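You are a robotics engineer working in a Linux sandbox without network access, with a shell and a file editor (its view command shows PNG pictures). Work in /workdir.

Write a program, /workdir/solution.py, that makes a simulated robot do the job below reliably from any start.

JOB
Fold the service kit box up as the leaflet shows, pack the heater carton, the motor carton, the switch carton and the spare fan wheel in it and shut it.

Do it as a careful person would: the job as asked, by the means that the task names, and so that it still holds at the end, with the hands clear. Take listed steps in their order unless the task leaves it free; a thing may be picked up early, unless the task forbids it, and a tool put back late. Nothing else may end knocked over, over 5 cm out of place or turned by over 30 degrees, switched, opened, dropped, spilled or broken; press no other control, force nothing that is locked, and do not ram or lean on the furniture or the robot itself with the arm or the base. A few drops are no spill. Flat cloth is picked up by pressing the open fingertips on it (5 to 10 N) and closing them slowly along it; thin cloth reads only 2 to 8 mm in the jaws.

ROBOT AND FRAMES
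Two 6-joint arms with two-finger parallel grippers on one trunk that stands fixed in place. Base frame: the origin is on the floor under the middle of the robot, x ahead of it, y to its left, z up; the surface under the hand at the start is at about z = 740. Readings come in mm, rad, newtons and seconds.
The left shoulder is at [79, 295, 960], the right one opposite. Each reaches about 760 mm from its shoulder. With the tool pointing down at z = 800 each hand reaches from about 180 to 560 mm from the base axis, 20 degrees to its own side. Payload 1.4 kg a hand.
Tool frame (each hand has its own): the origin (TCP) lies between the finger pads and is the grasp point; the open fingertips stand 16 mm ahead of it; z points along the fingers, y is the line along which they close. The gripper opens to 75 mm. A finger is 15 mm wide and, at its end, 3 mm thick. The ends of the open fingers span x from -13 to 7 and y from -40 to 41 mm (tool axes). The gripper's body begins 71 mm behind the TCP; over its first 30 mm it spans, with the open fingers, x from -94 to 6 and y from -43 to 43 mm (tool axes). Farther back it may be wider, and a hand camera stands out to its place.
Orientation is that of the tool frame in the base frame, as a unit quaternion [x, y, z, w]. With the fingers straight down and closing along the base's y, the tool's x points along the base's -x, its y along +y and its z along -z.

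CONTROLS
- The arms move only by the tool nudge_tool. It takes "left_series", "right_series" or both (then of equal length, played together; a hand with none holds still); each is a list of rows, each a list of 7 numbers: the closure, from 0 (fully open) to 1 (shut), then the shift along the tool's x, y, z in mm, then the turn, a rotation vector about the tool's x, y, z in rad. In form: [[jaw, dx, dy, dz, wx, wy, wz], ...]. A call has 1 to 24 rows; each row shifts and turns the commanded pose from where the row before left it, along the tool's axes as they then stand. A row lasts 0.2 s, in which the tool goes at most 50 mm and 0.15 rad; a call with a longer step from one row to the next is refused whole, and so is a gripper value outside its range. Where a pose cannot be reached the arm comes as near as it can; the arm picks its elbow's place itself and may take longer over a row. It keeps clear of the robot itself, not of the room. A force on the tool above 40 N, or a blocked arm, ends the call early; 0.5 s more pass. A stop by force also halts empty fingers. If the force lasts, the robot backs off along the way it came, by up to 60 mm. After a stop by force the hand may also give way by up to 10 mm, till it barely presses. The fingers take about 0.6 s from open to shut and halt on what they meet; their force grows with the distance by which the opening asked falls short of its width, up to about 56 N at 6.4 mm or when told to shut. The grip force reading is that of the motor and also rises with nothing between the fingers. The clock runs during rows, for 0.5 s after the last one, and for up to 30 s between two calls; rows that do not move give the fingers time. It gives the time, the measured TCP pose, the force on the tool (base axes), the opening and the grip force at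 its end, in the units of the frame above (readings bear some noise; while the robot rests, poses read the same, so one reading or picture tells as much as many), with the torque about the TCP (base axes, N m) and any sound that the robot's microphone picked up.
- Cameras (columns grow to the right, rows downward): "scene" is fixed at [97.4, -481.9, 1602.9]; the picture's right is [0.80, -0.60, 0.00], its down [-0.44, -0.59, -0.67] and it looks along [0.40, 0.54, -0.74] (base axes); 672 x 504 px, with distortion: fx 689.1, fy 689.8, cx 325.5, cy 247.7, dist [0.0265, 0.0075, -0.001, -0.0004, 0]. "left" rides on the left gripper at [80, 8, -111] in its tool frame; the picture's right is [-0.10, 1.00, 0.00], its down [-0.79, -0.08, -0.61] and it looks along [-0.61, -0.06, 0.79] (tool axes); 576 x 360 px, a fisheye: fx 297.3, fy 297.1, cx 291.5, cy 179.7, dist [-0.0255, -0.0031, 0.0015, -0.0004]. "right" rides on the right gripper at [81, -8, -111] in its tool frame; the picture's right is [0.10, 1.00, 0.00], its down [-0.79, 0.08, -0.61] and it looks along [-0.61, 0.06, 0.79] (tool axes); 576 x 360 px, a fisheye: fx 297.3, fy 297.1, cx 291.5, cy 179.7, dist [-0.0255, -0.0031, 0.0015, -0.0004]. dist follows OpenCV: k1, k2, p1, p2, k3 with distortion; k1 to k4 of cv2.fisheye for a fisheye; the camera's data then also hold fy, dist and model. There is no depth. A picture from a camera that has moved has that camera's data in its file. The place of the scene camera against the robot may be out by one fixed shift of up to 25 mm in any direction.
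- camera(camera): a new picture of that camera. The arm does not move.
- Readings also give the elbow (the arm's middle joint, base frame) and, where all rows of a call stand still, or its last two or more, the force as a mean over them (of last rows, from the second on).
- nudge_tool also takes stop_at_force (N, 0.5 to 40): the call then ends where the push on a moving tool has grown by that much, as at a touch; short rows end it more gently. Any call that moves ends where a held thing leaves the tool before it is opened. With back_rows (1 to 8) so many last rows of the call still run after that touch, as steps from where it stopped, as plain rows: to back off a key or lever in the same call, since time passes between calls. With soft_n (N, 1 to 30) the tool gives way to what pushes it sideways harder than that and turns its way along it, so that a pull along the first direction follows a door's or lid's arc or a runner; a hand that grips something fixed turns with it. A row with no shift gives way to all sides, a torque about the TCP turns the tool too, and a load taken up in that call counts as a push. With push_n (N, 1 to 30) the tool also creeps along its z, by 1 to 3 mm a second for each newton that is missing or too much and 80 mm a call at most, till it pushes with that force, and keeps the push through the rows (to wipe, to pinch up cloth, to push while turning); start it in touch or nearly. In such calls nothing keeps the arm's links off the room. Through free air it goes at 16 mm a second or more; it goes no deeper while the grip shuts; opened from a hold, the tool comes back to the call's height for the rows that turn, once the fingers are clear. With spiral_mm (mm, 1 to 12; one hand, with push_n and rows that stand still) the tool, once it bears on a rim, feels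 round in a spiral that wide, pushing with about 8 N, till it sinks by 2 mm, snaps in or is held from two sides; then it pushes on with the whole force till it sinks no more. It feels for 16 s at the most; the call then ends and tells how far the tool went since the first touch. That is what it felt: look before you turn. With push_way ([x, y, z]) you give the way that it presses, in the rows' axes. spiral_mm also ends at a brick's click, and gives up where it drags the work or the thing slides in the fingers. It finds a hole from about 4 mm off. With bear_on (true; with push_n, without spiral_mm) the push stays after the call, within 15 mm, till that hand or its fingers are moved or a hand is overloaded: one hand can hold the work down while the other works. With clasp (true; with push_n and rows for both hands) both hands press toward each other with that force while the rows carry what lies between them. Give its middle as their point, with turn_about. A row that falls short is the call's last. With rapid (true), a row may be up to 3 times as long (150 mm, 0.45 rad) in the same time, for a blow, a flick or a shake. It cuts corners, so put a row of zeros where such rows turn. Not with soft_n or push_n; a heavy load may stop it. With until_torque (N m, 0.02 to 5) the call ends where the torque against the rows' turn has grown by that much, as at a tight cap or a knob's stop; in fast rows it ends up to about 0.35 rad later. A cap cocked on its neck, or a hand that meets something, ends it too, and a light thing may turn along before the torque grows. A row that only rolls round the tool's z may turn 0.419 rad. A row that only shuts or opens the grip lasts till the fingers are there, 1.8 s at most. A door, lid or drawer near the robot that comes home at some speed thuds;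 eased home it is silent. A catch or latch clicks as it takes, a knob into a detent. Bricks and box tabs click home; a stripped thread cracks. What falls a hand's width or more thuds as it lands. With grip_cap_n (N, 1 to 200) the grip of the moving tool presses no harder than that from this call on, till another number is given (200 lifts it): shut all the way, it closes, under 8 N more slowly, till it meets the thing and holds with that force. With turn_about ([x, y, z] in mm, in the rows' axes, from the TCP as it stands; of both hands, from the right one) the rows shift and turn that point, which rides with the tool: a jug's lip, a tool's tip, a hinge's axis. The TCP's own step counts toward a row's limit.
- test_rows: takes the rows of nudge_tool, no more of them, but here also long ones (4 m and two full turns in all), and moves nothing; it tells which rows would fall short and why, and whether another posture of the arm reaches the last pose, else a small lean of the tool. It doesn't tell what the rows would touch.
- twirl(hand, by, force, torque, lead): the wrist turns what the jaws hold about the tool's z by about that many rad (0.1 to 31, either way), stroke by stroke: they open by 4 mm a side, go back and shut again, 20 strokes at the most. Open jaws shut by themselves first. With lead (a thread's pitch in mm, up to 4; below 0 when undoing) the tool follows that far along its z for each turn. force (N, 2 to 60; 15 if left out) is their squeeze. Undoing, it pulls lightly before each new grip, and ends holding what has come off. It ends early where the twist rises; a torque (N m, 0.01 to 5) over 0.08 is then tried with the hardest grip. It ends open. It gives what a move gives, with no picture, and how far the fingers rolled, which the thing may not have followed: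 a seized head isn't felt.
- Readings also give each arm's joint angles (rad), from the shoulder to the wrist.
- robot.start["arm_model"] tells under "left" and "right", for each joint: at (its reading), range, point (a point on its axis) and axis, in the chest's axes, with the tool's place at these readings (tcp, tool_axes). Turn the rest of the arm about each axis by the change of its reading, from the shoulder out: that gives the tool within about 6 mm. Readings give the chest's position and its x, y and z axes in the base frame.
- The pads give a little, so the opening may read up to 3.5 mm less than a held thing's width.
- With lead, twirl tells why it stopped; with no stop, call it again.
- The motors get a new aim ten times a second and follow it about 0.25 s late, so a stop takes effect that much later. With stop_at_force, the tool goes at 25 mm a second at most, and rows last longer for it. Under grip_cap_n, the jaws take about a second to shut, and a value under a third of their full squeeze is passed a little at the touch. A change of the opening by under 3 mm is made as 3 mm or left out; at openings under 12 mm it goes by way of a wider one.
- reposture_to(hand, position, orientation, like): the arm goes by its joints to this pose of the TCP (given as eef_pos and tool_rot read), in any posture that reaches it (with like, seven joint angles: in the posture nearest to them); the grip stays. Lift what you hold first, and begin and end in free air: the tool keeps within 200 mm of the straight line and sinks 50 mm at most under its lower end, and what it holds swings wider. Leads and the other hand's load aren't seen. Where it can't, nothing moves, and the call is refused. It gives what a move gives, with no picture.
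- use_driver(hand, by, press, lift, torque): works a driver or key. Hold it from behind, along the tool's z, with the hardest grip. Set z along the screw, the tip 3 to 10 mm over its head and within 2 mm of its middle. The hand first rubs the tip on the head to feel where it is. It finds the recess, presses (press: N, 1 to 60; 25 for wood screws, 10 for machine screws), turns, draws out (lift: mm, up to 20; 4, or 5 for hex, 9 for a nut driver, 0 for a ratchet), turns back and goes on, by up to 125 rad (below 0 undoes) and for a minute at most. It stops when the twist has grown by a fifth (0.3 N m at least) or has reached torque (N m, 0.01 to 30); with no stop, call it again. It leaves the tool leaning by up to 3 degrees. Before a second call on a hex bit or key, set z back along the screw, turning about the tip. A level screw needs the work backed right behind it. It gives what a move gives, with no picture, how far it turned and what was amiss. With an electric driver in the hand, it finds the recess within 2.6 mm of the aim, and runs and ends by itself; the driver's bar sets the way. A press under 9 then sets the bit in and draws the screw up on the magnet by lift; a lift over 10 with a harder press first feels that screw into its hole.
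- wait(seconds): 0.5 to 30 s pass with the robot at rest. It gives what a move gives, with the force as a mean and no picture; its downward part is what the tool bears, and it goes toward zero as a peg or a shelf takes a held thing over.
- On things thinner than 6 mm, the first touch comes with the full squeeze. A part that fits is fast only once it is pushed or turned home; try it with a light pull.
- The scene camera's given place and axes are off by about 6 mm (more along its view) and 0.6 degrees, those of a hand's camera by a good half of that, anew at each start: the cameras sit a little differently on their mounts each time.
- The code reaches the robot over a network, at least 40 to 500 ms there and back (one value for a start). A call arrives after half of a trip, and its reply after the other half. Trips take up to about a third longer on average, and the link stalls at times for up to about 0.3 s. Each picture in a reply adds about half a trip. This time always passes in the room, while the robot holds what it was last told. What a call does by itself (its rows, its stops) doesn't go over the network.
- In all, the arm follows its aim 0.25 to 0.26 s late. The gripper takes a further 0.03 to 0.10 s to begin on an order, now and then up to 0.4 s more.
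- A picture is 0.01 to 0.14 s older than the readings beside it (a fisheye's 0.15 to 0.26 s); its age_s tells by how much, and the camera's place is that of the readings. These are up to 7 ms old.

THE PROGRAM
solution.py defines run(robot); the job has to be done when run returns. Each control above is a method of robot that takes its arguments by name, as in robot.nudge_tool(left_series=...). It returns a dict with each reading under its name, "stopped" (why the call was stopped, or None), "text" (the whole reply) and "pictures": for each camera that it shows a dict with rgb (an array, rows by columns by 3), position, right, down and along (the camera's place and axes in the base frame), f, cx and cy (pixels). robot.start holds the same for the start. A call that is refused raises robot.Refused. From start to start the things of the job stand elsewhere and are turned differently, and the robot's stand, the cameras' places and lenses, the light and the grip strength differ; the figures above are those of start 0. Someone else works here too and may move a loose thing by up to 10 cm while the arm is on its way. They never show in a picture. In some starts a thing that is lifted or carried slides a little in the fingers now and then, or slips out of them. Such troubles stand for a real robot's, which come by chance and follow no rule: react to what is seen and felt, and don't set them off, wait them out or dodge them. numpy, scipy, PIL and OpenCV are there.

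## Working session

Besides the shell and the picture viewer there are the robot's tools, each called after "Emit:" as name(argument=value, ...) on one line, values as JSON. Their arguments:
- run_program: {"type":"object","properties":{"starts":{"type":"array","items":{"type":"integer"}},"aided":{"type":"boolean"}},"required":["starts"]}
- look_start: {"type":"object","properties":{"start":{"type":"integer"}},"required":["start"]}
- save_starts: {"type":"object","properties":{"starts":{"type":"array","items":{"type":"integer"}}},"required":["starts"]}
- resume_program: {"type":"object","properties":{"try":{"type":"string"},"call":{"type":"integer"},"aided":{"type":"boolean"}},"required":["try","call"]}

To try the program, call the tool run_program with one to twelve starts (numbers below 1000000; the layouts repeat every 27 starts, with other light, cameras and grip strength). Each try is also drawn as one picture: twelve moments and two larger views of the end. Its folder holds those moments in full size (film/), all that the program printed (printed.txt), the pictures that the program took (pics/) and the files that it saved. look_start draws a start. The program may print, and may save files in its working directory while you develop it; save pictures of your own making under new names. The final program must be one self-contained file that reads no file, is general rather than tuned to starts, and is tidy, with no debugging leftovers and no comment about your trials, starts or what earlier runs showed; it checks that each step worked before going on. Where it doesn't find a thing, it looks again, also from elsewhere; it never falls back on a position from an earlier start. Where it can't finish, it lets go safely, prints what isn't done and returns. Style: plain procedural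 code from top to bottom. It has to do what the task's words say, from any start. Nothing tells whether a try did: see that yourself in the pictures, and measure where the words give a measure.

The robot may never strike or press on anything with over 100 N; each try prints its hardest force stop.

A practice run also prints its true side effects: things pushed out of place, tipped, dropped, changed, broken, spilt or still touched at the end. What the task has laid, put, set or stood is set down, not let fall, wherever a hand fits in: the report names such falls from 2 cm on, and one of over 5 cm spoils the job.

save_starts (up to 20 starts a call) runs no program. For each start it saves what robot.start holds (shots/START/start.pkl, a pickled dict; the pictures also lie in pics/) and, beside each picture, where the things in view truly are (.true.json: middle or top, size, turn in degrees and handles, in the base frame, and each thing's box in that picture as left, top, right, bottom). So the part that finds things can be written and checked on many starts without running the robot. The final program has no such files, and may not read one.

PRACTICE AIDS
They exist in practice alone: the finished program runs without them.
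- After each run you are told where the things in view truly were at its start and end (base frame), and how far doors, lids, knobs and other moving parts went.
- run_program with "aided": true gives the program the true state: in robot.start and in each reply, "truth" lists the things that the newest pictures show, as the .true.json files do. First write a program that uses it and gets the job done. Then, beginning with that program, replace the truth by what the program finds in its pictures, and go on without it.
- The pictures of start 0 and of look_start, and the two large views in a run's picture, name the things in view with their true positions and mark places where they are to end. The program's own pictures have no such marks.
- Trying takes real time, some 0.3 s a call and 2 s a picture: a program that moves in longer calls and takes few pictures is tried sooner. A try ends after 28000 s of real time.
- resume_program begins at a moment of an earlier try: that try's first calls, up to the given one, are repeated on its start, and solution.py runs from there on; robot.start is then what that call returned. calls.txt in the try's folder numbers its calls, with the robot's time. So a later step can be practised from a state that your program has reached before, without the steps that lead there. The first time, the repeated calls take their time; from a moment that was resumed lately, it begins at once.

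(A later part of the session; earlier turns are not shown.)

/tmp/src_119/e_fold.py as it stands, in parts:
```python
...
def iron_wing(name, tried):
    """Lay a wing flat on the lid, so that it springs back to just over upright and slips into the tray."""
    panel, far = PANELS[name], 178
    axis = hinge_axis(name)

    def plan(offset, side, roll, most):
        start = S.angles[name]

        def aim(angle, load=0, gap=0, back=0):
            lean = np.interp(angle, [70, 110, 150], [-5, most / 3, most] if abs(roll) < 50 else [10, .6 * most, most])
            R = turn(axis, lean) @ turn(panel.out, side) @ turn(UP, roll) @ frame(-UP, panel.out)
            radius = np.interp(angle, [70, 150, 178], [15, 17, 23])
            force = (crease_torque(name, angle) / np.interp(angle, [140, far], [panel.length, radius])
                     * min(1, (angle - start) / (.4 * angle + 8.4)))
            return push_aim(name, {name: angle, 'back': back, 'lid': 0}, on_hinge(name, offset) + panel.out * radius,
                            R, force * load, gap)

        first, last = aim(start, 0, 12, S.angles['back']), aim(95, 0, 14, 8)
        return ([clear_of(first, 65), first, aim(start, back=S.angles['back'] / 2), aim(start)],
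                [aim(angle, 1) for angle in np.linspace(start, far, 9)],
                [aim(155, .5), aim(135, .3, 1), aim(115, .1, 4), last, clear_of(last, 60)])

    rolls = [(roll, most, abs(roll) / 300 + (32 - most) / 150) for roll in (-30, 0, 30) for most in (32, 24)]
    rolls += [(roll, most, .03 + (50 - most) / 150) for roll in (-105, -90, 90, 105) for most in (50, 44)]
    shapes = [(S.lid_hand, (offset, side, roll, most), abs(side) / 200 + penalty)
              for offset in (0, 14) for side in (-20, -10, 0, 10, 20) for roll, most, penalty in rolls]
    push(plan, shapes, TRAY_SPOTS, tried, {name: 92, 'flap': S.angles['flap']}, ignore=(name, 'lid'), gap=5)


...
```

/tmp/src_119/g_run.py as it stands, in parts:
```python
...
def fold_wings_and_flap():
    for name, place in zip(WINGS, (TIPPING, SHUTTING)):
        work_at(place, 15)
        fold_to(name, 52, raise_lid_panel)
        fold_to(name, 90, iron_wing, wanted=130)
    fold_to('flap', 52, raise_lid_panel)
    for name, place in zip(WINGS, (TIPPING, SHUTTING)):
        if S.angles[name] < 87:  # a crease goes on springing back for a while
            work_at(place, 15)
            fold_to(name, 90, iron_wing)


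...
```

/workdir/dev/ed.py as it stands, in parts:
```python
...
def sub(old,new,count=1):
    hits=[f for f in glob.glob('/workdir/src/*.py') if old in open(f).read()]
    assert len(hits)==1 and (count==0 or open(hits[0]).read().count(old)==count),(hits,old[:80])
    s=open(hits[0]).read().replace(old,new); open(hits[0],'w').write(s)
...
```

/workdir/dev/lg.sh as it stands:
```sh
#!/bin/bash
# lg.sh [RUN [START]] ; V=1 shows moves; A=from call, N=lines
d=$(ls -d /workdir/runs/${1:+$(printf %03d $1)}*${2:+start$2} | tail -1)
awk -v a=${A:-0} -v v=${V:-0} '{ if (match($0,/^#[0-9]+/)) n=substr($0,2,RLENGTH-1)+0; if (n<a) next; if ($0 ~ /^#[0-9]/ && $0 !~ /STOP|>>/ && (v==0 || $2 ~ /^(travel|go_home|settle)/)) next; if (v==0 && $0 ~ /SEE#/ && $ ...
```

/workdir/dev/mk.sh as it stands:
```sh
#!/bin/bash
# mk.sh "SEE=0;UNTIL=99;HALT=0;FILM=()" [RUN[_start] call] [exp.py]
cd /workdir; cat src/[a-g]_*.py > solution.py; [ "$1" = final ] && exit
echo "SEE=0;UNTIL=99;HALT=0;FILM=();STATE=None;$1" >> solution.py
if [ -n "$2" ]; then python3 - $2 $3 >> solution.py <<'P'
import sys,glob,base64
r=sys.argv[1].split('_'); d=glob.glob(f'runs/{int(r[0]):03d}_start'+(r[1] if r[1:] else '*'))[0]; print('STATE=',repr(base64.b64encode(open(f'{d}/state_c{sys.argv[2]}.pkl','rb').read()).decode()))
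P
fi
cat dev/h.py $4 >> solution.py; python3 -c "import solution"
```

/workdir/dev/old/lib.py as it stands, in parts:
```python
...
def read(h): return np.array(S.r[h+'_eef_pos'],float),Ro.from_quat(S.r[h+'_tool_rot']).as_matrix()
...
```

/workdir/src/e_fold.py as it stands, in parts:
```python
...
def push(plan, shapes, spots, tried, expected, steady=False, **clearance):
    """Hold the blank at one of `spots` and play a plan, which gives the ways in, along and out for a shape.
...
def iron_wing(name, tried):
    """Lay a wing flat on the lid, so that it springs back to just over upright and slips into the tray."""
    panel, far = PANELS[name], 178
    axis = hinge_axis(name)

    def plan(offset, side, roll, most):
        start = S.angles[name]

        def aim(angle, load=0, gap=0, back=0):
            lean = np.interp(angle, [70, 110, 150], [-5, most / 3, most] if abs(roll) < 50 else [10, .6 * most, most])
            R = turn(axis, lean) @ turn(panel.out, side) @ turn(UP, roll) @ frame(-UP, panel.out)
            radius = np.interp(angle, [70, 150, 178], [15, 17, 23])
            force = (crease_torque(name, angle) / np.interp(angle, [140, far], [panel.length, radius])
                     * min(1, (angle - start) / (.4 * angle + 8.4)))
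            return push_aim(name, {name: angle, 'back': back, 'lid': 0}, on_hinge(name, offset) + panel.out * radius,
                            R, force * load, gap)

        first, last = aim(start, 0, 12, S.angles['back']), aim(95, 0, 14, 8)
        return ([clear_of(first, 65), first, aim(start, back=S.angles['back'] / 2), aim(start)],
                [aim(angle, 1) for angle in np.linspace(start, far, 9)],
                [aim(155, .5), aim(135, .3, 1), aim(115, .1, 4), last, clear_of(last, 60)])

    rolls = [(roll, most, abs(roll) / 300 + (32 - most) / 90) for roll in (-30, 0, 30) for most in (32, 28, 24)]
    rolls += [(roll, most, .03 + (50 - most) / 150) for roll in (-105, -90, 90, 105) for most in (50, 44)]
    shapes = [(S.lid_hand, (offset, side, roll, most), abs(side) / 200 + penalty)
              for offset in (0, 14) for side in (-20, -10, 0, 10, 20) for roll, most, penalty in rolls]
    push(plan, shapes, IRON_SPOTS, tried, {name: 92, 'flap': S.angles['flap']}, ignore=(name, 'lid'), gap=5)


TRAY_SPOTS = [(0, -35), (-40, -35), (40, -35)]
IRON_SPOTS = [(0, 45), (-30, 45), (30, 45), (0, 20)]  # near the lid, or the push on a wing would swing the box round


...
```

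```bash
cd /workdir; V=1 A=655 N=24 dev/lg.sh 121 | sed -E 's/ r:[^|]*//'
```

```text
#658 with_hold<with_hold
#659 with_hold<with_hold
   OPT push<iron_wing left -0.00 14 0 0 24 z-9,0,-100 x100,0,-9 28 hold 0,-35
   SEE#662 look<push 401,-40,80  err [-0.5, -0.9, -0.9]  tip 1,-1,0
#663 push<iron_wing l:137,210,3 e3,0,0 F3,1,1 | NW=64
#664 push<iron_wing l:116,210,9 e-3,0,1 F4,0,1 | NW=86
#665 push<iron_wing l:81,209,21 e-15,-1,-1 F5,0,1 | NW=118
#666 push<iron_wing l:56,210,12 e-22,0,-9 F6,1,3 | NW=141
#667 push<iron_wing l:60,212,5 e-5,2,-7 F12,1,11 | NW=153
#668 push<iron_wing l:60,212,3 e1,2,-3 F5,1,13 | NW=155
#669 push<iron_wing l:60,212,3 e1,2,-3 F7,-1,14
#670 push<iron_wing l:121,207,97 e2,1,-3 F0,0,0 | NW=90
#674 finish<push
   SEE#681 review 405,-43,76 flap=0 NW=95 err [-1.1, -2.1, -0.3] NW=95/90
```

```bash
cd /workdir; cp /tmp/src_119/e_fold.py src/e_fold.py; diff -r src /tmp/src_119; cat > /tmp/e.py <<'E'
exec(open('/workdir/dev/ed.py').read())
sub("for roll in (-30, 0, 30) for most in (32, 24)]", "for roll in (-30, 0, 30) for most in (32, 28, 24)]")
sub("abs(roll) / 300 + (32 - most) / 150)", "abs(roll) / 300 + (32 - most) / 90)")
sub("    push(plan, shapes, TRAY_SPOTS, tried, {name: 92,", "    push(plan, shapes, IRON_SPOTS, tried, {name: 92,")
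sub("TRAY_SPOTS = [(0, -35), (-40, -35), (40, -35)]\n", "TRAY_SPOTS = [(0, -35), (-40, -35), (40, -35)]\nIRON_SPOTS = [(0, 45), (-30, 45), (30, 45), (0, 20)]  # near the lid, or the push on a wing would swing the box round\n")
E
python3 /tmp/e.py; cat > /tmp/x.py <<'E'
def experiment():
    global ranked
    _r = ranked
    ranked = lambda c, *a, **k: _r([x for x in c if not (len(x[3]) == 4 and x[3][3] in (28, 32))], *a, **k)
    iron_wing('near wing', 0)
    iron_wing('near wing', 0)
E
dev/mk.sh "SEE=2;HALT=0;UNTIL=99;FILM=()" 119_22 655 /tmp/x.py
```

```text
(no output)
```

Emit:
resume_program(try="119_start22", call=655, aided=true)

```text
start 22: the program ran to its end; ended at 1513 s after 52 calls; force stops 0; side effects: none; picture: runs/122_start22/film.png
truly, at the start (base frame, mm): service kit box middle [442.0, -182.0, 741.0], turned -14.0 degrees; heater carton middle [449.0, 270.0, 753.0], turned -89.0 degrees; service kit box inside top [442.0, -180.0, 743.0], turned -14.0 degrees; motor carton middle [654.0, 211.0, 753.0], turned -115.0 degrees; switch carton middle [509.0, -365.0, 751.0], turned 104.0 degrees; spare fan wheel middle [591.0, -410.0, 748.0], turned -56.0 degrees; service kit box left lid wing middle [390.0, 22.0, 741.0], turned to 0.0 degrees (shut 90.0, open 0.0); service kit box left back ear middle [357.0, -64.0, 741.0], turned to 0.0 degrees (shut 90.0, open 0.0); yellow banded nozzle middle [320.0, -700.0, 763.0], turned -90.0 degrees; service kit box lid middle [487.0, -5.0, 741.0], turned to -0.0 degrees (shut 90.0, open 0.0); service kit box left side middle [334.0, -154.0, 741.0], turned to -0.0 degrees (shut 90.0, open 0.0); service kit box lid flap middle [508.0, 76.0, 741.0], turned to 0.0 degrees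 (shut 90.0, open 0.0); service kit box back wall middle [465.0, -91.0, 741.0], turned to -0.0 degrees (shut 90.0, open 0.0); service kit box inner wall middle [405.0, -326.0, 741.0], turned to 0.0 degrees (shut 90.0, open 0.0); blue banded nozzle middle [395.0, -740.0, 767.0], turned -90.0 degrees; service kit box left front ear middle [311.0, -246.0, 741.0], turned to -0.0 degrees (shut 90.0, open 0.0)
truly, at the end (base frame, mm): service kit box middle [405.0, -39.0, 741.0], turned -11.0 degrees; heater carton middle [542.0, 351.0, 753.0], turned 0.0 degrees; service kit box inside top [405.0, -38.0, 743.0], turned -11.0 degrees; motor carton middle [654.0, 211.0, 753.0], turned -115.0 degrees; switch carton middle [492.0, -449.0, 751.0], turned 180.0 degrees; spare fan wheel middle [591.0, -410.0, 748.0], turned -56.0 degrees; service kit box left lid wing middle [363.0, 156.0, 766.0], turned to 103.0 degrees (shut 90.0, open 0.0); service kit box lid flap middle [455.0, 221.0, 753.0], turned to 0.5 degrees (shut 90.0, open 0.0); service kit box wall top middle [392.0, -104.0, 791.0], turned to 83.2 degrees (shut 90.0, open 0.0); service kit box front wall middle [391.0, -108.0, 766.0], turned to 89.4 degrees (shut 90.0, open 0.0); service kit box inner wall middle [393.0, -101.0, 767.0], turned to 95.9 degrees (shut 90.0, open 0.0); service kit box lid middle [439.0, 139.0, 748.0], turned to -0.4 degrees (shut 90.0, open 0.0); service kit box left back ear middle [358.0, 33.0, 766.0], turned to 96.4 degrees (shut 90.0, open 0.0); service kit box left side middle [319.0, -23.0, 766.0], turned to 88.9 degrees (shut 90.0, open 0.0); service kit box back wall middle [423.0, 53.0, 743.0], turned to 3.7 degrees (shut 90.0, open 0.0); service kit box right lid wing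 middle [539.0, 123.0, 749.0], turned to 0.2 degrees (shut 90.0, open 0.0)
truly, parts that move: service kit box left lid wing turns from 90 (shut) to 0 (open) degrees: 0 at the start, 0 to 172 on the way, 103 at the end; service kit box left back ear turns from 90 (shut) to 0 (open) degrees: 0 at the start, 0 to 96.4 on the way, 96.4 at the end; service kit box lid turns from 90 (shut) to 0 (open) degrees: -0 at the start, -1.6 to -0 on the way, -0.4 at the end; service kit box left side turns from 90 (shut) to 0 (open) degrees: -0 at the start, -0 to 89 on the way, 88.9 at the end; service kit box lid flap turns from 90 (shut) to 0 (open) degrees: 0 at the start, 0 to 0.5 on the way, 0.5 at the end; service kit box back wall turns from 90 (shut) to 0 (open) degrees: -0 at the start, -0 to 3.8 on the way, 3.7 at the end; service kit box inner wall turns from 90 (shut) to 0 (open) degrees: 0 at the start, 0 to 95.9 on the way, 95.9 at the end; service kit box left front ear turns from 90 (shut) to 0 (open) degrees: -0 at the start, -0 to -0 on the way, -0 at the end
```

```bash
cd /workdir; V=1 A=655 N=44 dev/lg.sh 122 | sed -E 's/ r:[^|]*//'
```

```text
#658 with_hold<with_hold
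#659 with_hold<with_hold
   OPT push<iron_wing left -0.00 14 0 0 24 z-9,0,-100 x100,0,-9 28 hold 0,20
   SEE#662 look<push 401,-40,80  err [-0.6, -0.6, -0.9]  tip 1,-1,0
#663 push<iron_wing l:137,210,3 e3,0,0 F2,0,1 | NW=64
#664 push<iron_wing l:116,210,9 e-2,0,1 F4,0,1 | back=1 NW=87
#665 push<iron_wing l:84,209,21 e-12,-1,-1 F6,0,1 | back=4 lid=-2 NW=125
#666 push<iron_wing l:60,209,16 e-18,-1,-5 F5,0,4 | back=1 NW=148
#667 push<iron_wing l:55,210,6 e-9,0,-6 F11,-1,10 | lid=-0 NW=172
#668 push<iron_wing l:55,209,5 e-4,-1,-1 F2,-1,14
#669 push<iron_wing l:55,209,5 e-4,-1,-1 F2,-1,14
#670 push<iron_wing l:121,207,97 e2,1,-3 F0,0,-1 | back=4 NW=100
#674 finish<push
   SEE#681 review 401,-41,79 flap=0 NW=102 err [-1.5, -0.5, -0.3] 
#684 with_hold<with_hold
#685 with_hold<with_hold
   OPT push<iron_wing left 0.13 14 0 0 24 z9,0,-100 x100,0,9 30 hold 0,20
   SEE#688 look<push 401,-39,78  err [-1.1, 0.7, -0.5]  tip 1,-1,0
#689 push<iron_wing l:103,209,23 e4,-1,1 F1,0,2 | NW=103
#690 push<iron_wing l:92,210,23 e0,0,0 F2,0,1 | NW=116
#691 push<iron_wing l:74,210,17 e-6,0,-4 F4,0,1 | back=1 lid=-2 NW=140
#692 push<iron_wing l:62,210,8 e-9,0,-9 F10,0,5 | NW=172
#693 push<iron_wing l:60,210,6 e-2,0,-4 F6,0,10 | lid=-0
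#694 push<iron_wing l:60,210,5 e1,0,-1 F5,1,13
#695 push<iron_wing l:60,210,6 e1,0,0 F4,0,14
#696 push<iron_wing l:122,206,97 e3,0,-3 F-1,0,-1 | back=4 NW=103
#700 finish<push
   SEE#707 review 401,-41,79 flap=0 NW=106 err [-2.6, -1.7, -0.3] 
```

```bash
cd /workdir; sed -i 's/fold_to(name, 90, iron_wing, wanted=130)/fold_to(name, 92, iron_wing, wanted=130)/' src/g_run.py; dev/mk.sh final; python3 -c "import solution"; cp -r src /tmp/src_123
```

```text
(no output)
```

Emit:
run_program(starts=[50], aided=false)

```text
start 50: the program ran to its end; ended at 1879 s after 994 calls; force stops 0; side effects: none; picture: runs/123_start50/film.png
truly, at the start (base frame, mm): service kit box middle [440.0, 39.0, 741.0], turned -20.0 degrees; heater carton middle [471.0, 377.0, 753.0], turned 165.0 degrees; service kit box inside top [441.0, 41.0, 743.0], turned -20.0 degrees; motor carton middle [614.0, 411.0, 753.0], turned 65.0 degrees; switch carton middle [407.0, -181.0, 751.0], turned -27.0 degrees; spare fan wheel middle [444.0, -367.0, 748.0], turned 85.0 degrees; service kit box left back ear middle [369.0, 165.0, 741.0], turned to 0.0 degrees (shut 90.0, open 0.0); service kit box inner wall middle [389.0, -101.0, 741.0], turned to 0.0 degrees (shut 90.0, open 0.0); service kit box left front ear middle [303.0, -12.0, 741.0], turned to -0.0 degrees (shut 90.0, open 0.0); service kit box wall top middle [398.0, -75.0, 741.0], turned to -0.0 degrees (shut 90.0, open 0.0); service kit box left side middle [336.0, 77.0, 741.0], turned to -0.0 degrees (shut 90.0, open 0.0); service kit box front wall middle [408.0, -49.0, 741.0], turned to -0.0 degrees (shut 90.0, open 0.0); service kit box left lid wing middle [410.0, 247.0, 741.0], turned to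 0.0 degrees (shut 90.0, open 0.0); service kit box back wall middle [473.0, 127.0, 741.0], turned to -0.0 degrees (shut 90.0, open 0.0); service kit box lid middle [504.0, 210.0, 741.0], turned to -0.0 degrees (shut 90.0, open 0.0); service kit box right front ear middle [512.0, -89.0, 741.0], turned to -0.0 degrees (shut 90.0, open 0.0)
truly, at the end (base frame, mm): service kit box wall top middle [406.0, -119.0, 791.0], turned to 83.4 degrees (shut 90.0, open 0.0); service kit box front wall middle [406.0, -122.0, 766.0], turned to 89.5 degrees (shut 90.0, open 0.0); service kit box inner wall middle [406.0, -115.0, 767.0], turned to 95.7 degrees (shut 90.0, open 0.0); service kit box left side middle [316.0, -57.0, 766.0], turned to 89.8 degrees (shut 90.0, open 0.0); service kit box left lid wing middle [324.0, -51.0, 769.0], turned to 99.3 degrees (shut 90.0, open 0.0); service kit box lid middle [403.0, -46.0, 787.0], turned to 95.3 degrees (shut 90.0, open 0.0); yellow banded nozzle middle [320.0, -550.0, 763.0], turned -90.0 degrees; service kit box back wall middle [400.0, 17.0, 766.0], turned to 87.7 degrees (shut 90.0, open 0.0); service kit box right side middle [489.0, -49.0, 766.0], turned to 89.8 degrees (shut 90.0, open 0.0); blue banded nozzle middle [395.0, -590.0, 767.0], turned -90.0 degrees; red banded nozzle middle [320.0, -630.0, 767.0], turned -90.0 degrees; green banded nozzle middle [395.0, -680.0, 770.0], turned -90.0 degrees
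truly, parts that move: service kit box left back ear turns from 90 (shut) to 0 (open) degrees: 0 at the start, -4.1 to 172 on the way, 89.5 at the end; service kit box inner wall turns from 90 (shut) to 0 (open) degrees: 0 at the start, 0 to 123.7 on the way, 95.7 at the end; service kit box left front ear turns from 90 (shut) to 0 (open) degrees: -0 at the start, -3.9 to 153.6 on the way, 89.6 at the end; service kit box wall top turns from 90 (shut) to 0 (open) degrees: -0 at the start, -0.2 to 89 on the way, 83.4 at the end; service kit box left side turns from 90 (shut) to 0 (open) degrees: -0 at the start, -0 to 133.6 on the way, 89.8 at the end; service kit box front wall turns from 90 (shut) to 0 (open) degrees: -0 at the start, -0.2 to 90.8 on the way, 89.5 at the end; service kit box left lid wing turns from 90 (shut) to 0 (open) degrees: 0 at the start, 0 to 172 on the way, 99.3 at the end; service kit box back wall turns from 90 (shut) to 0 (open) degrees: -0 at the start, -3.5 to 90.7 on the way, 87.7 at the end
Could not pack the spare fan wheel this time: the spare fan wheel has been moved
The box is folded, packed and shut.
```

```bash
cd /workdir; cat runs/123_start50/printed.txt | head -30
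```

```text
Could not pack the spare fan wheel this time: the spare fan wheel has been moved
The box is folded, packed and shut.
```

```bash
cd /workdir; ls -la --time-style=full-iso runs/123_start50 | head; ls -la --time-style=full-iso runs/123_start50/pics | sed -n '4p;$p'; ls -d --time-style=full-iso -l runs/119* runs/12*
```

```text
total 1480
drwxr-xr-x   4 agent agent    4096 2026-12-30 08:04:58.257469427 +0000 .
drwxr-xr-x 148 agent agent    4096 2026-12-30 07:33:11.637389009 +0000 ..
-rw-r--r--   1 agent agent   21671 1970-01-01 00:00:00.000000000 +0000 calls.txt
drwxr-xr-x   2 agent agent    4096 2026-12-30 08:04:58.181469424 +0000 film
-rw-r--r--   1 agent agent 1357362 1970-01-01 00:00:00.000000000 +0000 film.png
drwxr-xr-x   2 agent agent   12288 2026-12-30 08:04:25.640282882 +0000 pics
-rw-r--r--   1 agent agent     117 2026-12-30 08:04:26.929468106 +0000 printed.txt
-rw-r--r--   1 agent agent  101652 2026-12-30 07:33:11.643068596 +0000 solution.py
-rw-r--r-- 1 agent agent    276 1970-01-01 00:00:00.000000000 +0000 000_left.json
-rw-r--r-- 1 agent agent 297098 1970-01-01 00:00:00.000000000 +0000 993_right.png
drwxr-xr-x 4 agent agent 4096 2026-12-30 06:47:26.145273209 +0000 runs/119_start19
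drwxr-xr-x 4 agent agent 4096 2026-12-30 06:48:20.561275504 +0000 runs/119_start20
drwxr-xr-x 4 agent agent 4096 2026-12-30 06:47:39.937273790 +0000 runs/119_start21
drwxr-xr-x 4 agent agent 4096 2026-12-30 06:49:21.513278075 +0000 runs/119_start22
drwxr-xr-x 4 agent agent 4096 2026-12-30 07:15:33.889344395 +0000 runs/120_start22
drwxr-xr-x 4 agent agent 4096 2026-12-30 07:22:52.757362906 +0000 runs/121_start22
drwxr-xr-x 4 agent agent 4096 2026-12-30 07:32:21.849386909 +0000 runs/122_start22
drwxr-xr-x 4 agent agent 4096 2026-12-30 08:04:58.257469427 +0000 runs/123_start50
```

View /workdir/runs/123_start50/film.png

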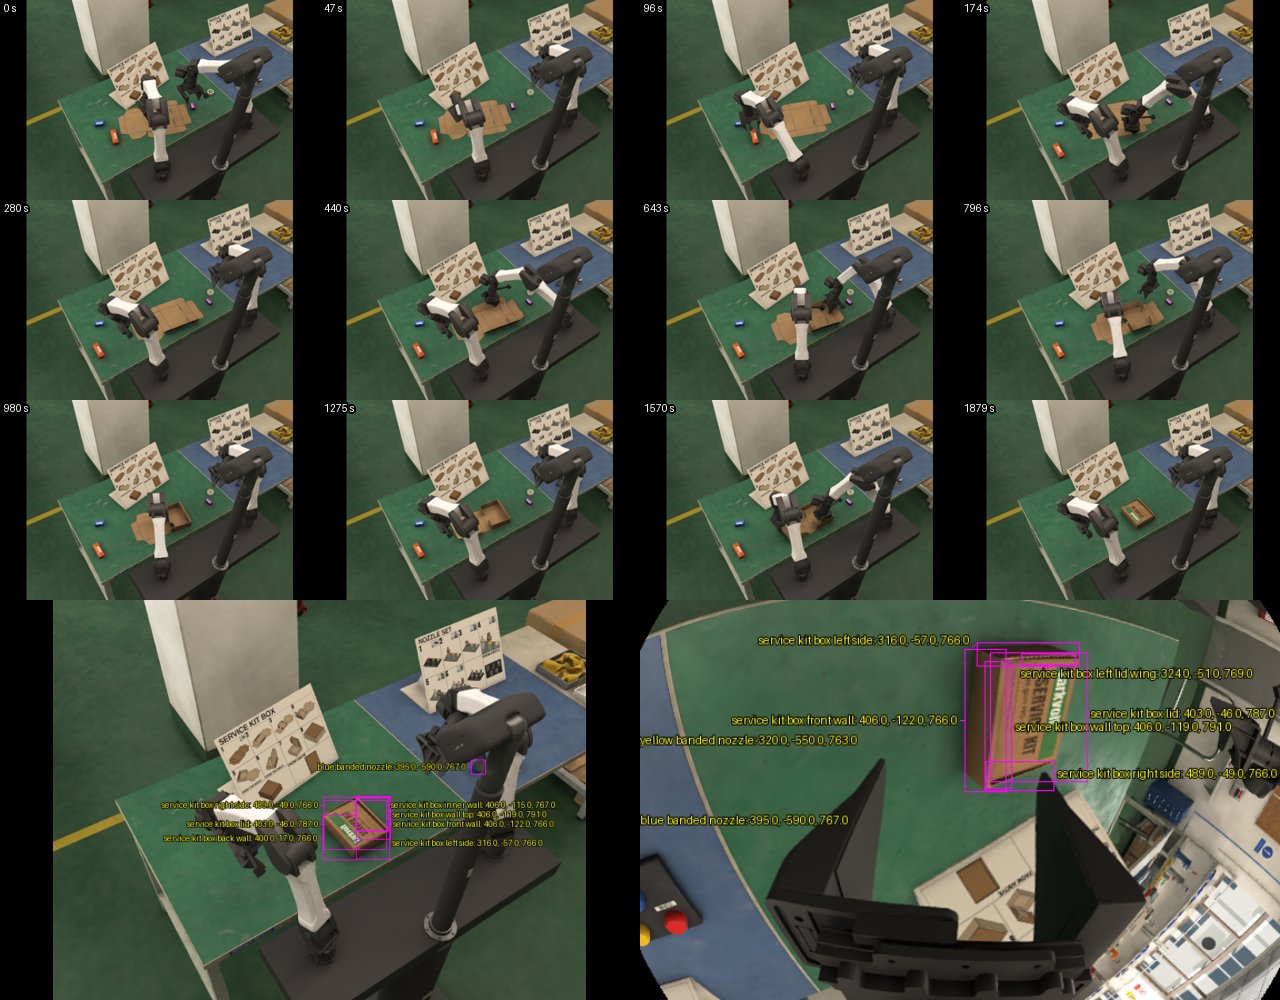

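```bash
cd /workdir; for d in runs/119* runs/117* runs/116*; do echo $d $(stat -c %y $d/solution.py | cut -c12-19) $(stat -c %y $d/printed.txt | cut -c12-19) $(stat -c %y $d/log.txt | cut -c12-19); done; uptime; cat src/d_vision.py | head -330
```

```text
runs/119_start19 06:14:19 06:41:27 06:46:49
runs/119_start20 06:14:19 06:14:19 06:47:45
runs/119_start21 06:14:19 06:14:20 06:47:05
runs/119_start22 06:14:19 06:43:25 06:48:43
runs/117_start13 05:09:01 05:09:01 05:42:08
runs/117_start15 05:09:00 05:48:45 05:48:50
runs/117_start17 05:09:00 05:09:01 05:47:09
runs/117_start18 05:09:00 05:35:03 05:35:29
runs/116_start10 04:03:02 04:03:03 04:32:13
runs/116_start11 04:03:02 04:26:37 04:33:55
runs/116_start4 04:03:02 04:29:31 04:32:35
runs/116_start5 04:03:02 04:28:47 04:33:04
 09:22:37 up 23:40,  0 users,  load average: 0.00, 0.00, 0.00
# ---------------------------------------------------------------- the hand cameras

def given_mount(hand):
    """Place and axes of a hand's camera in the tool's axes."""
    picture, (p, R) = S.robot.start['pictures'][hand], reading(hand)
    axes = frame(np.array(picture['along']), np.array(picture['right']))
    return Aim((picture['position'] - p) @ R, R.T @ axes)


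def ramp(values, low, high):
    return np.clip((values - low) / (high - low), 0, 1)


def as_view(hand, q, picture):
    """A picture with the joint readings that go with it, and with maps of where it shows card and table."""
    image = gaussian_filter(picture['rgb'].astype(np.float32), (.6, .6, 0))
    red, green, blue = np.log(image + 6).transpose(2, 0, 1)
    lit, warm, yellow = ramp(image.max(2), 22, 36), red - green, green - blue
    return SimpleNamespace(
        hand=hand, q=q, image=image, lens=[picture[key] for key in ('f', 'fy', 'cx', 'cy', 'dist')],
        warmth=image[..., 0] - image[..., 1], shade=red, warm=warm, yellow=yellow,
        card=lit * ramp(warm, .08, .16) * ramp(warm - yellow / 2, .23, .17) * ramp(yellow, .12, .22),
        table=lit * ramp(-warm, .12, .25) * ramp(yellow, -.02, .06))


def snap(hand):
    call('wait', seconds=.5)  # a picture is older than its readings, and the arm is slow to settle
    return as_view(hand, inverse(hand, *reading(hand))[0], call('camera', camera=hand)['pictures'][hand])


def camera_of(view):
    tool, mount = corrected(view.hand, view.q), S.mount[view.hand]
    return Aim(tool.p + tool.R @ mount.p, tool.R @ mount.R)


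def nudged(camera, change):
    return Aim(camera.p + change[:3], rotation(np.radians(change[3:])) @ camera.R)


def project(view, camera, points):
    fx, fy, cx, cy, dist = view.lens
    rays = (points - camera.p) @ camera.R
    radius = np.hypot(rays[..., 0], rays[..., 1]) + 1e-9
    angle = np.minimum(np.arctan2(radius, rays[..., 2]), 1.4)
    return (angle * np.polyval([*dist[3::-1], 1], angle ** 2) / radius)[..., None] * rays[..., :2] * (fx, fy) + (cx, cy)


def rays_through(view, pixels):
    fx, fy, cx, cy, dist = view.lens
    flat = (pixels - (cx, cy)) / (fx, fy)
    angle = radius = np.linalg.norm(flat, axis=1) + 1e-9
    for _ in range(6):
        angle = radius / np.polyval([*dist[3::-1], 1], angle ** 2)
    return np.c_[flat * (np.sin(angle) / radius)[:, None], np.cos(angle)] @ camera_of(view).R.T


def seen_at(view, pixels, height):
    """Where the rays through these pixels meet a level plane."""
    eye, rays = camera_of(view).p, rays_through(view, pixels)
    return (eye + rays * (height - eye[2]) / np.minimum(rays[:, 2:], -1e-3))[:, :2]


def sample(image, pixels, order=1):
    return map_coordinates(image, [pixels[..., 1], pixels[..., 0]], order=order)


def solve(residuals, x, prior, spread, weights, tolerance, rounds=3):
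    """Gauss-Newton steps that discount residuals over `tolerance`, with a normal prior on each unknown."""
    for _ in range(rounds):
        r = residuals(x)
        slopes = np.array([(residuals(x + step) - r) / .01 for step in .01 * np.eye(len(x))])
        weighted = slopes * weights / (1 + (r / tolerance) ** 2)
        x = x - np.linalg.solve(weighted @ slopes.T + np.diag(spread ** -2), weighted @ r + (x - prior) / spread ** 2)
    return x


def strongest(strength, offsets, least):
    """The offset of the peak in each row, and whether it is a true one."""
    peak = strength.argmax(1)
    return offsets[peak], (strength.max(1) > least) & (peak > 0) & (peak < len(offsets) - 1)


def finger_outline():
    """Points on the outline of the open fingers as the camera sees them, each with its tangent and its outward side."""
    backs = np.array([(1, 3.2), (4, 3.8), (8, 4.5), (12, 5.2), (16, 5.9), (22, 7.1), (26, 7.9), (30, 9.4), (34, 11.1),
                      (38, 12.9), (42, 14.5), (46, 16.3), (51, 18.5), (56, 20.7), (61, 22.9)])
    edges = np.array([(6, -11.1), (10, -14.4), (14, -17.7), (18, -20.2), (22, -22.7), (26, -25.2), (31, -28.2),
                      (36, -31.5), (41, -34.5), (46, -37.6), (51, -42.1), (56, -45.6)])
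    outline = []
    for side in (1, -1):
        for line, out in (([(5, side * (37.5 + y), -depth) for depth, y in backs], side * EY),
                          ([(x, side * 37.5, -depth) for depth, x in edges], -EX),
                          ([(5, side * y, 0) for y in (38.9, 39.2, 39.5)], UP)):
            outline += [(p, unit(tangent), out) for p, tangent in zip(line, np.gradient(np.array(line), axis=0))]
    return np.array(outline).transpose(1, 0, 2)


def image_normals(view, camera, points, tangents, outward):
    pixels = project(view, camera, points)
    normals = (project(view, camera, points + .1 * tangents) - pixels)[:, ::-1] * (1, -1)
    normals *= np.sign(((project(view, camera, points + .1 * outward) - pixels) * normals).sum(1))[:, None]
    return pixels, normals / (np.linalg.norm(normals, axis=1)[:, None] + 1e-12)


def fit_mount(views):
    """How the camera truly sits, from the dark open fingers against the bright blank."""
    view, given = views[0], S.mount[views[0].hand]
    bright = np.max([view.image.max(2) for view in views], 0)
    points, tangents, outward = finger_outline()
    normals = image_normals(view, given, points, tangents, outward)[1]

    def contrast(change):
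        pixels = project(view, nudged(given, change), points)
        return np.clip(sample(bright, pixels + 2.5 * normals) - sample(bright, pixels - 2 * normals), -40, 40).sum()

    grid = np.arange(-12, 12.1, 1.5)
    change = max((np.r_[given.R @ shift, 0, 0, 0] for shift in itertools.product(grid, grid, (-6, 0, 6))), key=contrast)
    for reach in (6, 3, 2):
        pixels, normals = image_normals(view, nudged(given, change), points, tangents, outward)
        offsets = np.arange(-reach, reach + .01, .1)
        inner, outer = (sample(bright, pixels[:, None] + normals[:, None] * (offsets + d)[:, None]) for d in (-.75, .75))
        offset, found = strongest(outer - inner, offsets, 12)
        change = solve(lambda x: ((project(view, nudged(given, x), points) - pixels) * normals).sum(1) - offset,
                       change, 0, np.repeat([3., .3], 3), found / .4 ** 2, reach / 4)
    return nudged(given, change)


# ---------------------------------------------------------------- seeing the box

def card_model():
    """Samples of the blank: panel, point, tangent, outward side and face along every rim; panel and point within."""
    rims, fill = [], []
    for index, (name, panel) in enumerate(PANELS.items()):
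        corners = np.c_[panel.outline, np.zeros(len(panel.outline))]
        for a, b in zip(corners, np.roll(corners, -1, 0)):
            count, tangent = int(np.linalg.norm(b - a) / 5), unit(b - a)
            for p in np.linspace(a, b, 2 * count + 1)[1::2]:
                tab = name == 'inner' and p[1] < -169 and 30 < abs(p[0]) < 64
                rims += [((index,) * 3, p - 3 * tab * EY + UP * CARD * (face > 0), tangent, cross(tangent, UP), face * UP)
                         for face in (1, -1)]
        low, high = corners.min(0), corners.max(0)
        grid = np.array(list(itertools.product(*(np.linspace(a + 5, b - 5, int((b - a) / 16) + 1)
                                                 for a, b in zip(low[:2], high[:2])))))
        fill += [(index, x, y, CARD / 2) for x, y in grid[outside(grid, panel.outline) == 0]
                 if name != 'lid' or y > 175]  # the label on the lid is as green as the table
    rims, fill = np.array(rims), np.array(fill)
    return SimpleNamespace(panel=rims[:, 0, 0].astype(int), point=rims[:, 1], ways=rims[:, 2:],
                           fill_panel=fill[:, 0].astype(int), fill=fill[:, 1:])


MODEL = card_model()
NAMES = list(PANELS)


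def family(names):
    """For each panel, whether it is one of these or hangs on one of them."""
    members = set(names)
    for name, panel in PANELS.items():
        members |= {name} if panel.parent in members else set()
    return np.isin(NAMES, list(members))


def loose_hinges():
    return [name for name in NAMES[1:] if not (S.latched and name in LOCKED)]


def placed(pose, angles):
    """Axes and shift of every panel in the base frame."""
    origin, axes = box_frame(pose)
    turns, shifts = zip(*folded(angles).values())
    return axes @ np.array(turns), origin + np.array(shifts) @ axes.T


def carried_by(places, panel, points):
    return np.einsum('kij,kj->ki', places[0][panel], points) + places[1][panel]


def visible_rims(view, camera, places, chosen):
    """Rim samples of the chosen panels that stand out against something farther away: their indices, pixels and
    outward normals in the picture, and whether what lies behind them is card."""
    index = np.flatnonzero(chosen[MODEL.panel])
    points = carried_by(places, MODEL.panel[index], MODEL.point[index])
    tangent, out, face = np.einsum('kij,knj->nki', places[0][MODEL.panel[index]], MODEL.ways[index])
    rays = points - camera.p
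    keep = (rays * out).sum(1) * (rays * face).sum(1) < 0
    index, points, rays, tangent, outward = index[keep], points[keep], rays[keep], tangent[keep], (out + face)[keep]
    aside = np.cross(tangent, rays)
    step = np.maximum(3.2, np.linalg.norm(rays, axis=1) / 140)
    aside *= (np.sign((aside * outward).sum(1)) * step / np.linalg.norm(aside, axis=1))[:, None]
    hidden, backed = np.zeros((2, len(index)), bool)
    for axes, shift, panel in zip(*places, PANELS.values()):
        eye, beside = (camera.p - shift) @ axes - UP * CARD / 2, (rays + aside) @ axes
        depth = -eye[2] / beside[:, 2]
        hit = (depth > 0) & (outside(eye[:2] + depth[:, None] * beside[:, :2], panel.outline) < 2)
        hidden |= hit & ((depth < 1) | (abs(eye[2] + rays @ axes[:, 2]) < 4.5))
        backed |= hit
    pixels, normals = image_normals(view, camera, points[~hidden], tangent[~hidden], aside[~hidden])
    return index[~hidden], pixels, normals, backed[~hidden]


def rim_strength(view, pixels, normals, backed, offsets):
    """How much the picture looks like each rim at these offsets along its normal (1 is a clear edge), and whether it
    shows card or table there at all."""
    def beside(image, distance):
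        return sample(image, pixels[:, None] + normals[:, None] * (offsets + distance)[:, None])

    card_in, card_out, table_out = beside(view.card, -2), beside(view.card, 2.5), beside(view.table, 2.5)
    on_table = (beside(view.warmth, -.75) - beside(view.warmth, .75)) / 20 * table_out
    on_card = abs(beside(view.shade, -.75) - beside(view.shade, .75)) / .1 * card_out
    known = np.minimum(card_in + beside(view.table, -2), card_out + table_out)
    return np.where(backed[:, None], on_card, on_table) * card_in, known


def agreement(views, cameras, pose, angles, chosen):
    """How many samples of the chosen panels the pictures bear out, and how many they speak against."""
    places, found, missed = placed(pose, angles), 0, 0
    within = chosen[MODEL.fill_panel]
    for view, camera in zip(views, cameras):
        _, pixels, normals, backed = visible_rims(view, camera, places, chosen)
        strength, known = rim_strength(view, pixels, normals, backed, np.array([-1., 0, 1]))
        support, weight = np.clip(strength.max(1, initial=0), 0, 1), np.where(backed, .5, 1) * known[:, 1]
        fill = project(view, camera, carried_by(places, MODEL.fill_panel[within], MODEL.fill[within]))
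        found += weight @ support
        missed += weight @ (1 - support) + 6 * sample(view.table, fill).sum()
    return found, missed


def refine(views, cameras, pose, angles, reaches, chosen, slack=1):
    """Draw the rims of the chosen panels onto the edges in the pictures, looking `reaches` pixels far in turn.
    The pose, the bent hinges and the cameras give way; `slack` is how little the cameras' places are trusted."""
    hinges = [name for name in loose_hinges() if chosen[NAMES.index(name)] and angles[name]]
    start = np.r_[pose, [angles[name] for name in hinges], np.zeros(6 * len(views))]
    spread = np.r_[3.5, 3.5, 2, [4] * len(hinges), np.tile(np.repeat([2.5, .6], 3), len(views))] * slack

    def unpack(x):
        changes = x[3 + len(hinges):].reshape(-1, 6)
        return list(map(nudged, cameras, changes)), x[:3], {**angles, **dict(zip(hinges, x[3:]))}

    def residuals(x):
        moved, *state = unpack(x)
        places = placed(*state)
        return np.concatenate([
            ((project(view, camera, carried_by(places, MODEL.panel[index], MODEL.point[index])) - target) * normals).sum(1)
            for view, camera, (index, target, normals, _) in zip(views, moved, matches)])

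    x = start
    for reach in reaches:
        moved, *state = unpack(x)
        matches, offsets = [], np.linspace(-reach, reach, 33 + 4 * (reach > 8) * reach)
        for view, camera in zip(views, moved):
            index, pixels, normals, backed = visible_rims(view, camera, placed(*state), chosen)
            offset, found = strongest(rim_strength(view, pixels, normals, backed, offsets)[0], offsets, .5)
            found &= ~backed | (reach < 5)
            matches.append((index[found], (pixels + normals * offset[:, None])[found], normals[found],
                            np.where(backed[found], .1, .5)))
        x = solve(residuals, x, start, spread, np.concatenate([match[3] for match in matches]), reach / 3)
    return unpack(x)


def search_poses(views, centre, spans, steps):
    """Poses round `centre`, ordered by how well the box then lies on card in the pictures rather than on table."""
    fill = carried_by(placed((0, 0, 0), S.angles), MODEL.fill_panel, MODEL.fill)[::2]
    xs, ys, headings = (middle + np.arange(-span, span + 1, step) for middle, span, step in zip(centre, spans, steps))
    shifts, scored = np.array(list(itertools.product(xs, ys, [0]))), []
    for heading in headings:
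        points = shifts[:, None] + fill @ turn(UP, heading).T
        score = sum(sample(view.card - 1.5 * view.table, project(view, camera_of(view), points), 0).sum(1)
                    for view in views)
        scored.append((score.max(), np.r_[shifts[score.argmax(), :2], heading]))
    return [pose for _, pose in sorted(scored, key=lambda entry: -entry[0])]


EVERYTHING = family(['floor'])


def rest_angles(name):
    """How a panel may stand when nothing holds it; the two long chains of panels are tried as a whole."""
    if name == 'front':
        return [{'front': front, 'top': top, 'inner': inner} for front in range(0, 61, 6)
                for top, inner in ((0, 0), (0, 25), (0, 45), (8, 65), (36, 70))]
    if name == 'back' and S.angles['lid'] > 20:
        return [{'back': back, 'lid': lid, 'flap': 55 if lid < 80 else 85} for back in range(4, 89, 7)
                for lid in (0, 15, 30, 42, 50, 58, 70, 82, 94)]
    most = 60 if name == 'top' else 125 if name in WINGS + ['flap'] else 103
    return [{name: angle} for angle in (0, *np.arange(5, most, 2.5)) if angle >= S.creased.get(name, 0) - 25]


def fit_box(views, pose, unsure):
    cameras, angles = [camera_of(view) for view in views], dict(S.angles)
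    unsure = [name for name in loose_hinges() if name in unsure]
    sure = ~family(unsure) if len(unsure) < 8 else EVERYTHING
    cameras, pose, angles = refine(views, cameras, pose, angles, (16, 8, 4), sure)
    for name in unsure:
        def merit(guess):
            found, missed = agreement(views, cameras, pose, {**angles, **guess}, family([name]))
            return found - .4 * missed - abs(guess[name] - angles[name]) / 12

        angles.update(max(rest_angles(name), key=merit))
    cameras, pose, angles = refine(views, [camera_of(view) for view in views], pose, angles, (8, 4, 2), EVERYTHING)
    found, missed = agreement(views, cameras, pose, angles, EVERYTHING)
    return SimpleNamespace(pose=pose, angles=angles, cameras=cameras, merit=found - .4 * missed, trust=found / (missed + 1))


def see_box(views, unsure=()):
    """Update the box's pose and hinge angles, and give the cameras' true poses; of `unsure` hinges little is known."""
    fit = fit_box(views, S.pose, unsure)
    if fit.trust < 1.2:
        moved = fit_box(views, search_poses(views, S.pose, (130, 130, 40), (10, 10, 5))[0], unsure)
        if moved.trust > np.clip(3 * fit.trust, .7, 1.2) and moved.merit > fit.merit + 10:
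            fit = moved
    packed = [name for name, pose in S.parts.items() if in_tray(pose[None, :3])]
    before, S.pose, S.angles, S.trust = S.pose, fit.pose, fit.angles, fit.trust
    S.parts.update({name: moved_with_box(S.parts[name], before) for name in packed})
    return fit.cameras


def look(hand, unsure=()):
    """Look at the box from where the hand is, and correct the hand's readings by what it sees until it goes home."""
    pose, mount, S.errors[hand] = S.pose, S.mount[hand], S.usual_errors[hand]
    view = snap(hand)
    camera, = see_box([view], unsure)
    S.errors[hand] = S.errors[hand] + np.r_[np.zeros(6), camera.p - camera.R @ mount.R.T @ mount.p - actual(hand).p]
    if abs(offset_to(pose) * (1, 1, 2.5)).max() > 30:
        raise Trouble('the box has moved')
    return view


def review(unsure=()):
    """Look at the box from both sides, with both hands out of the way."""
    for hand in HANDS:
```

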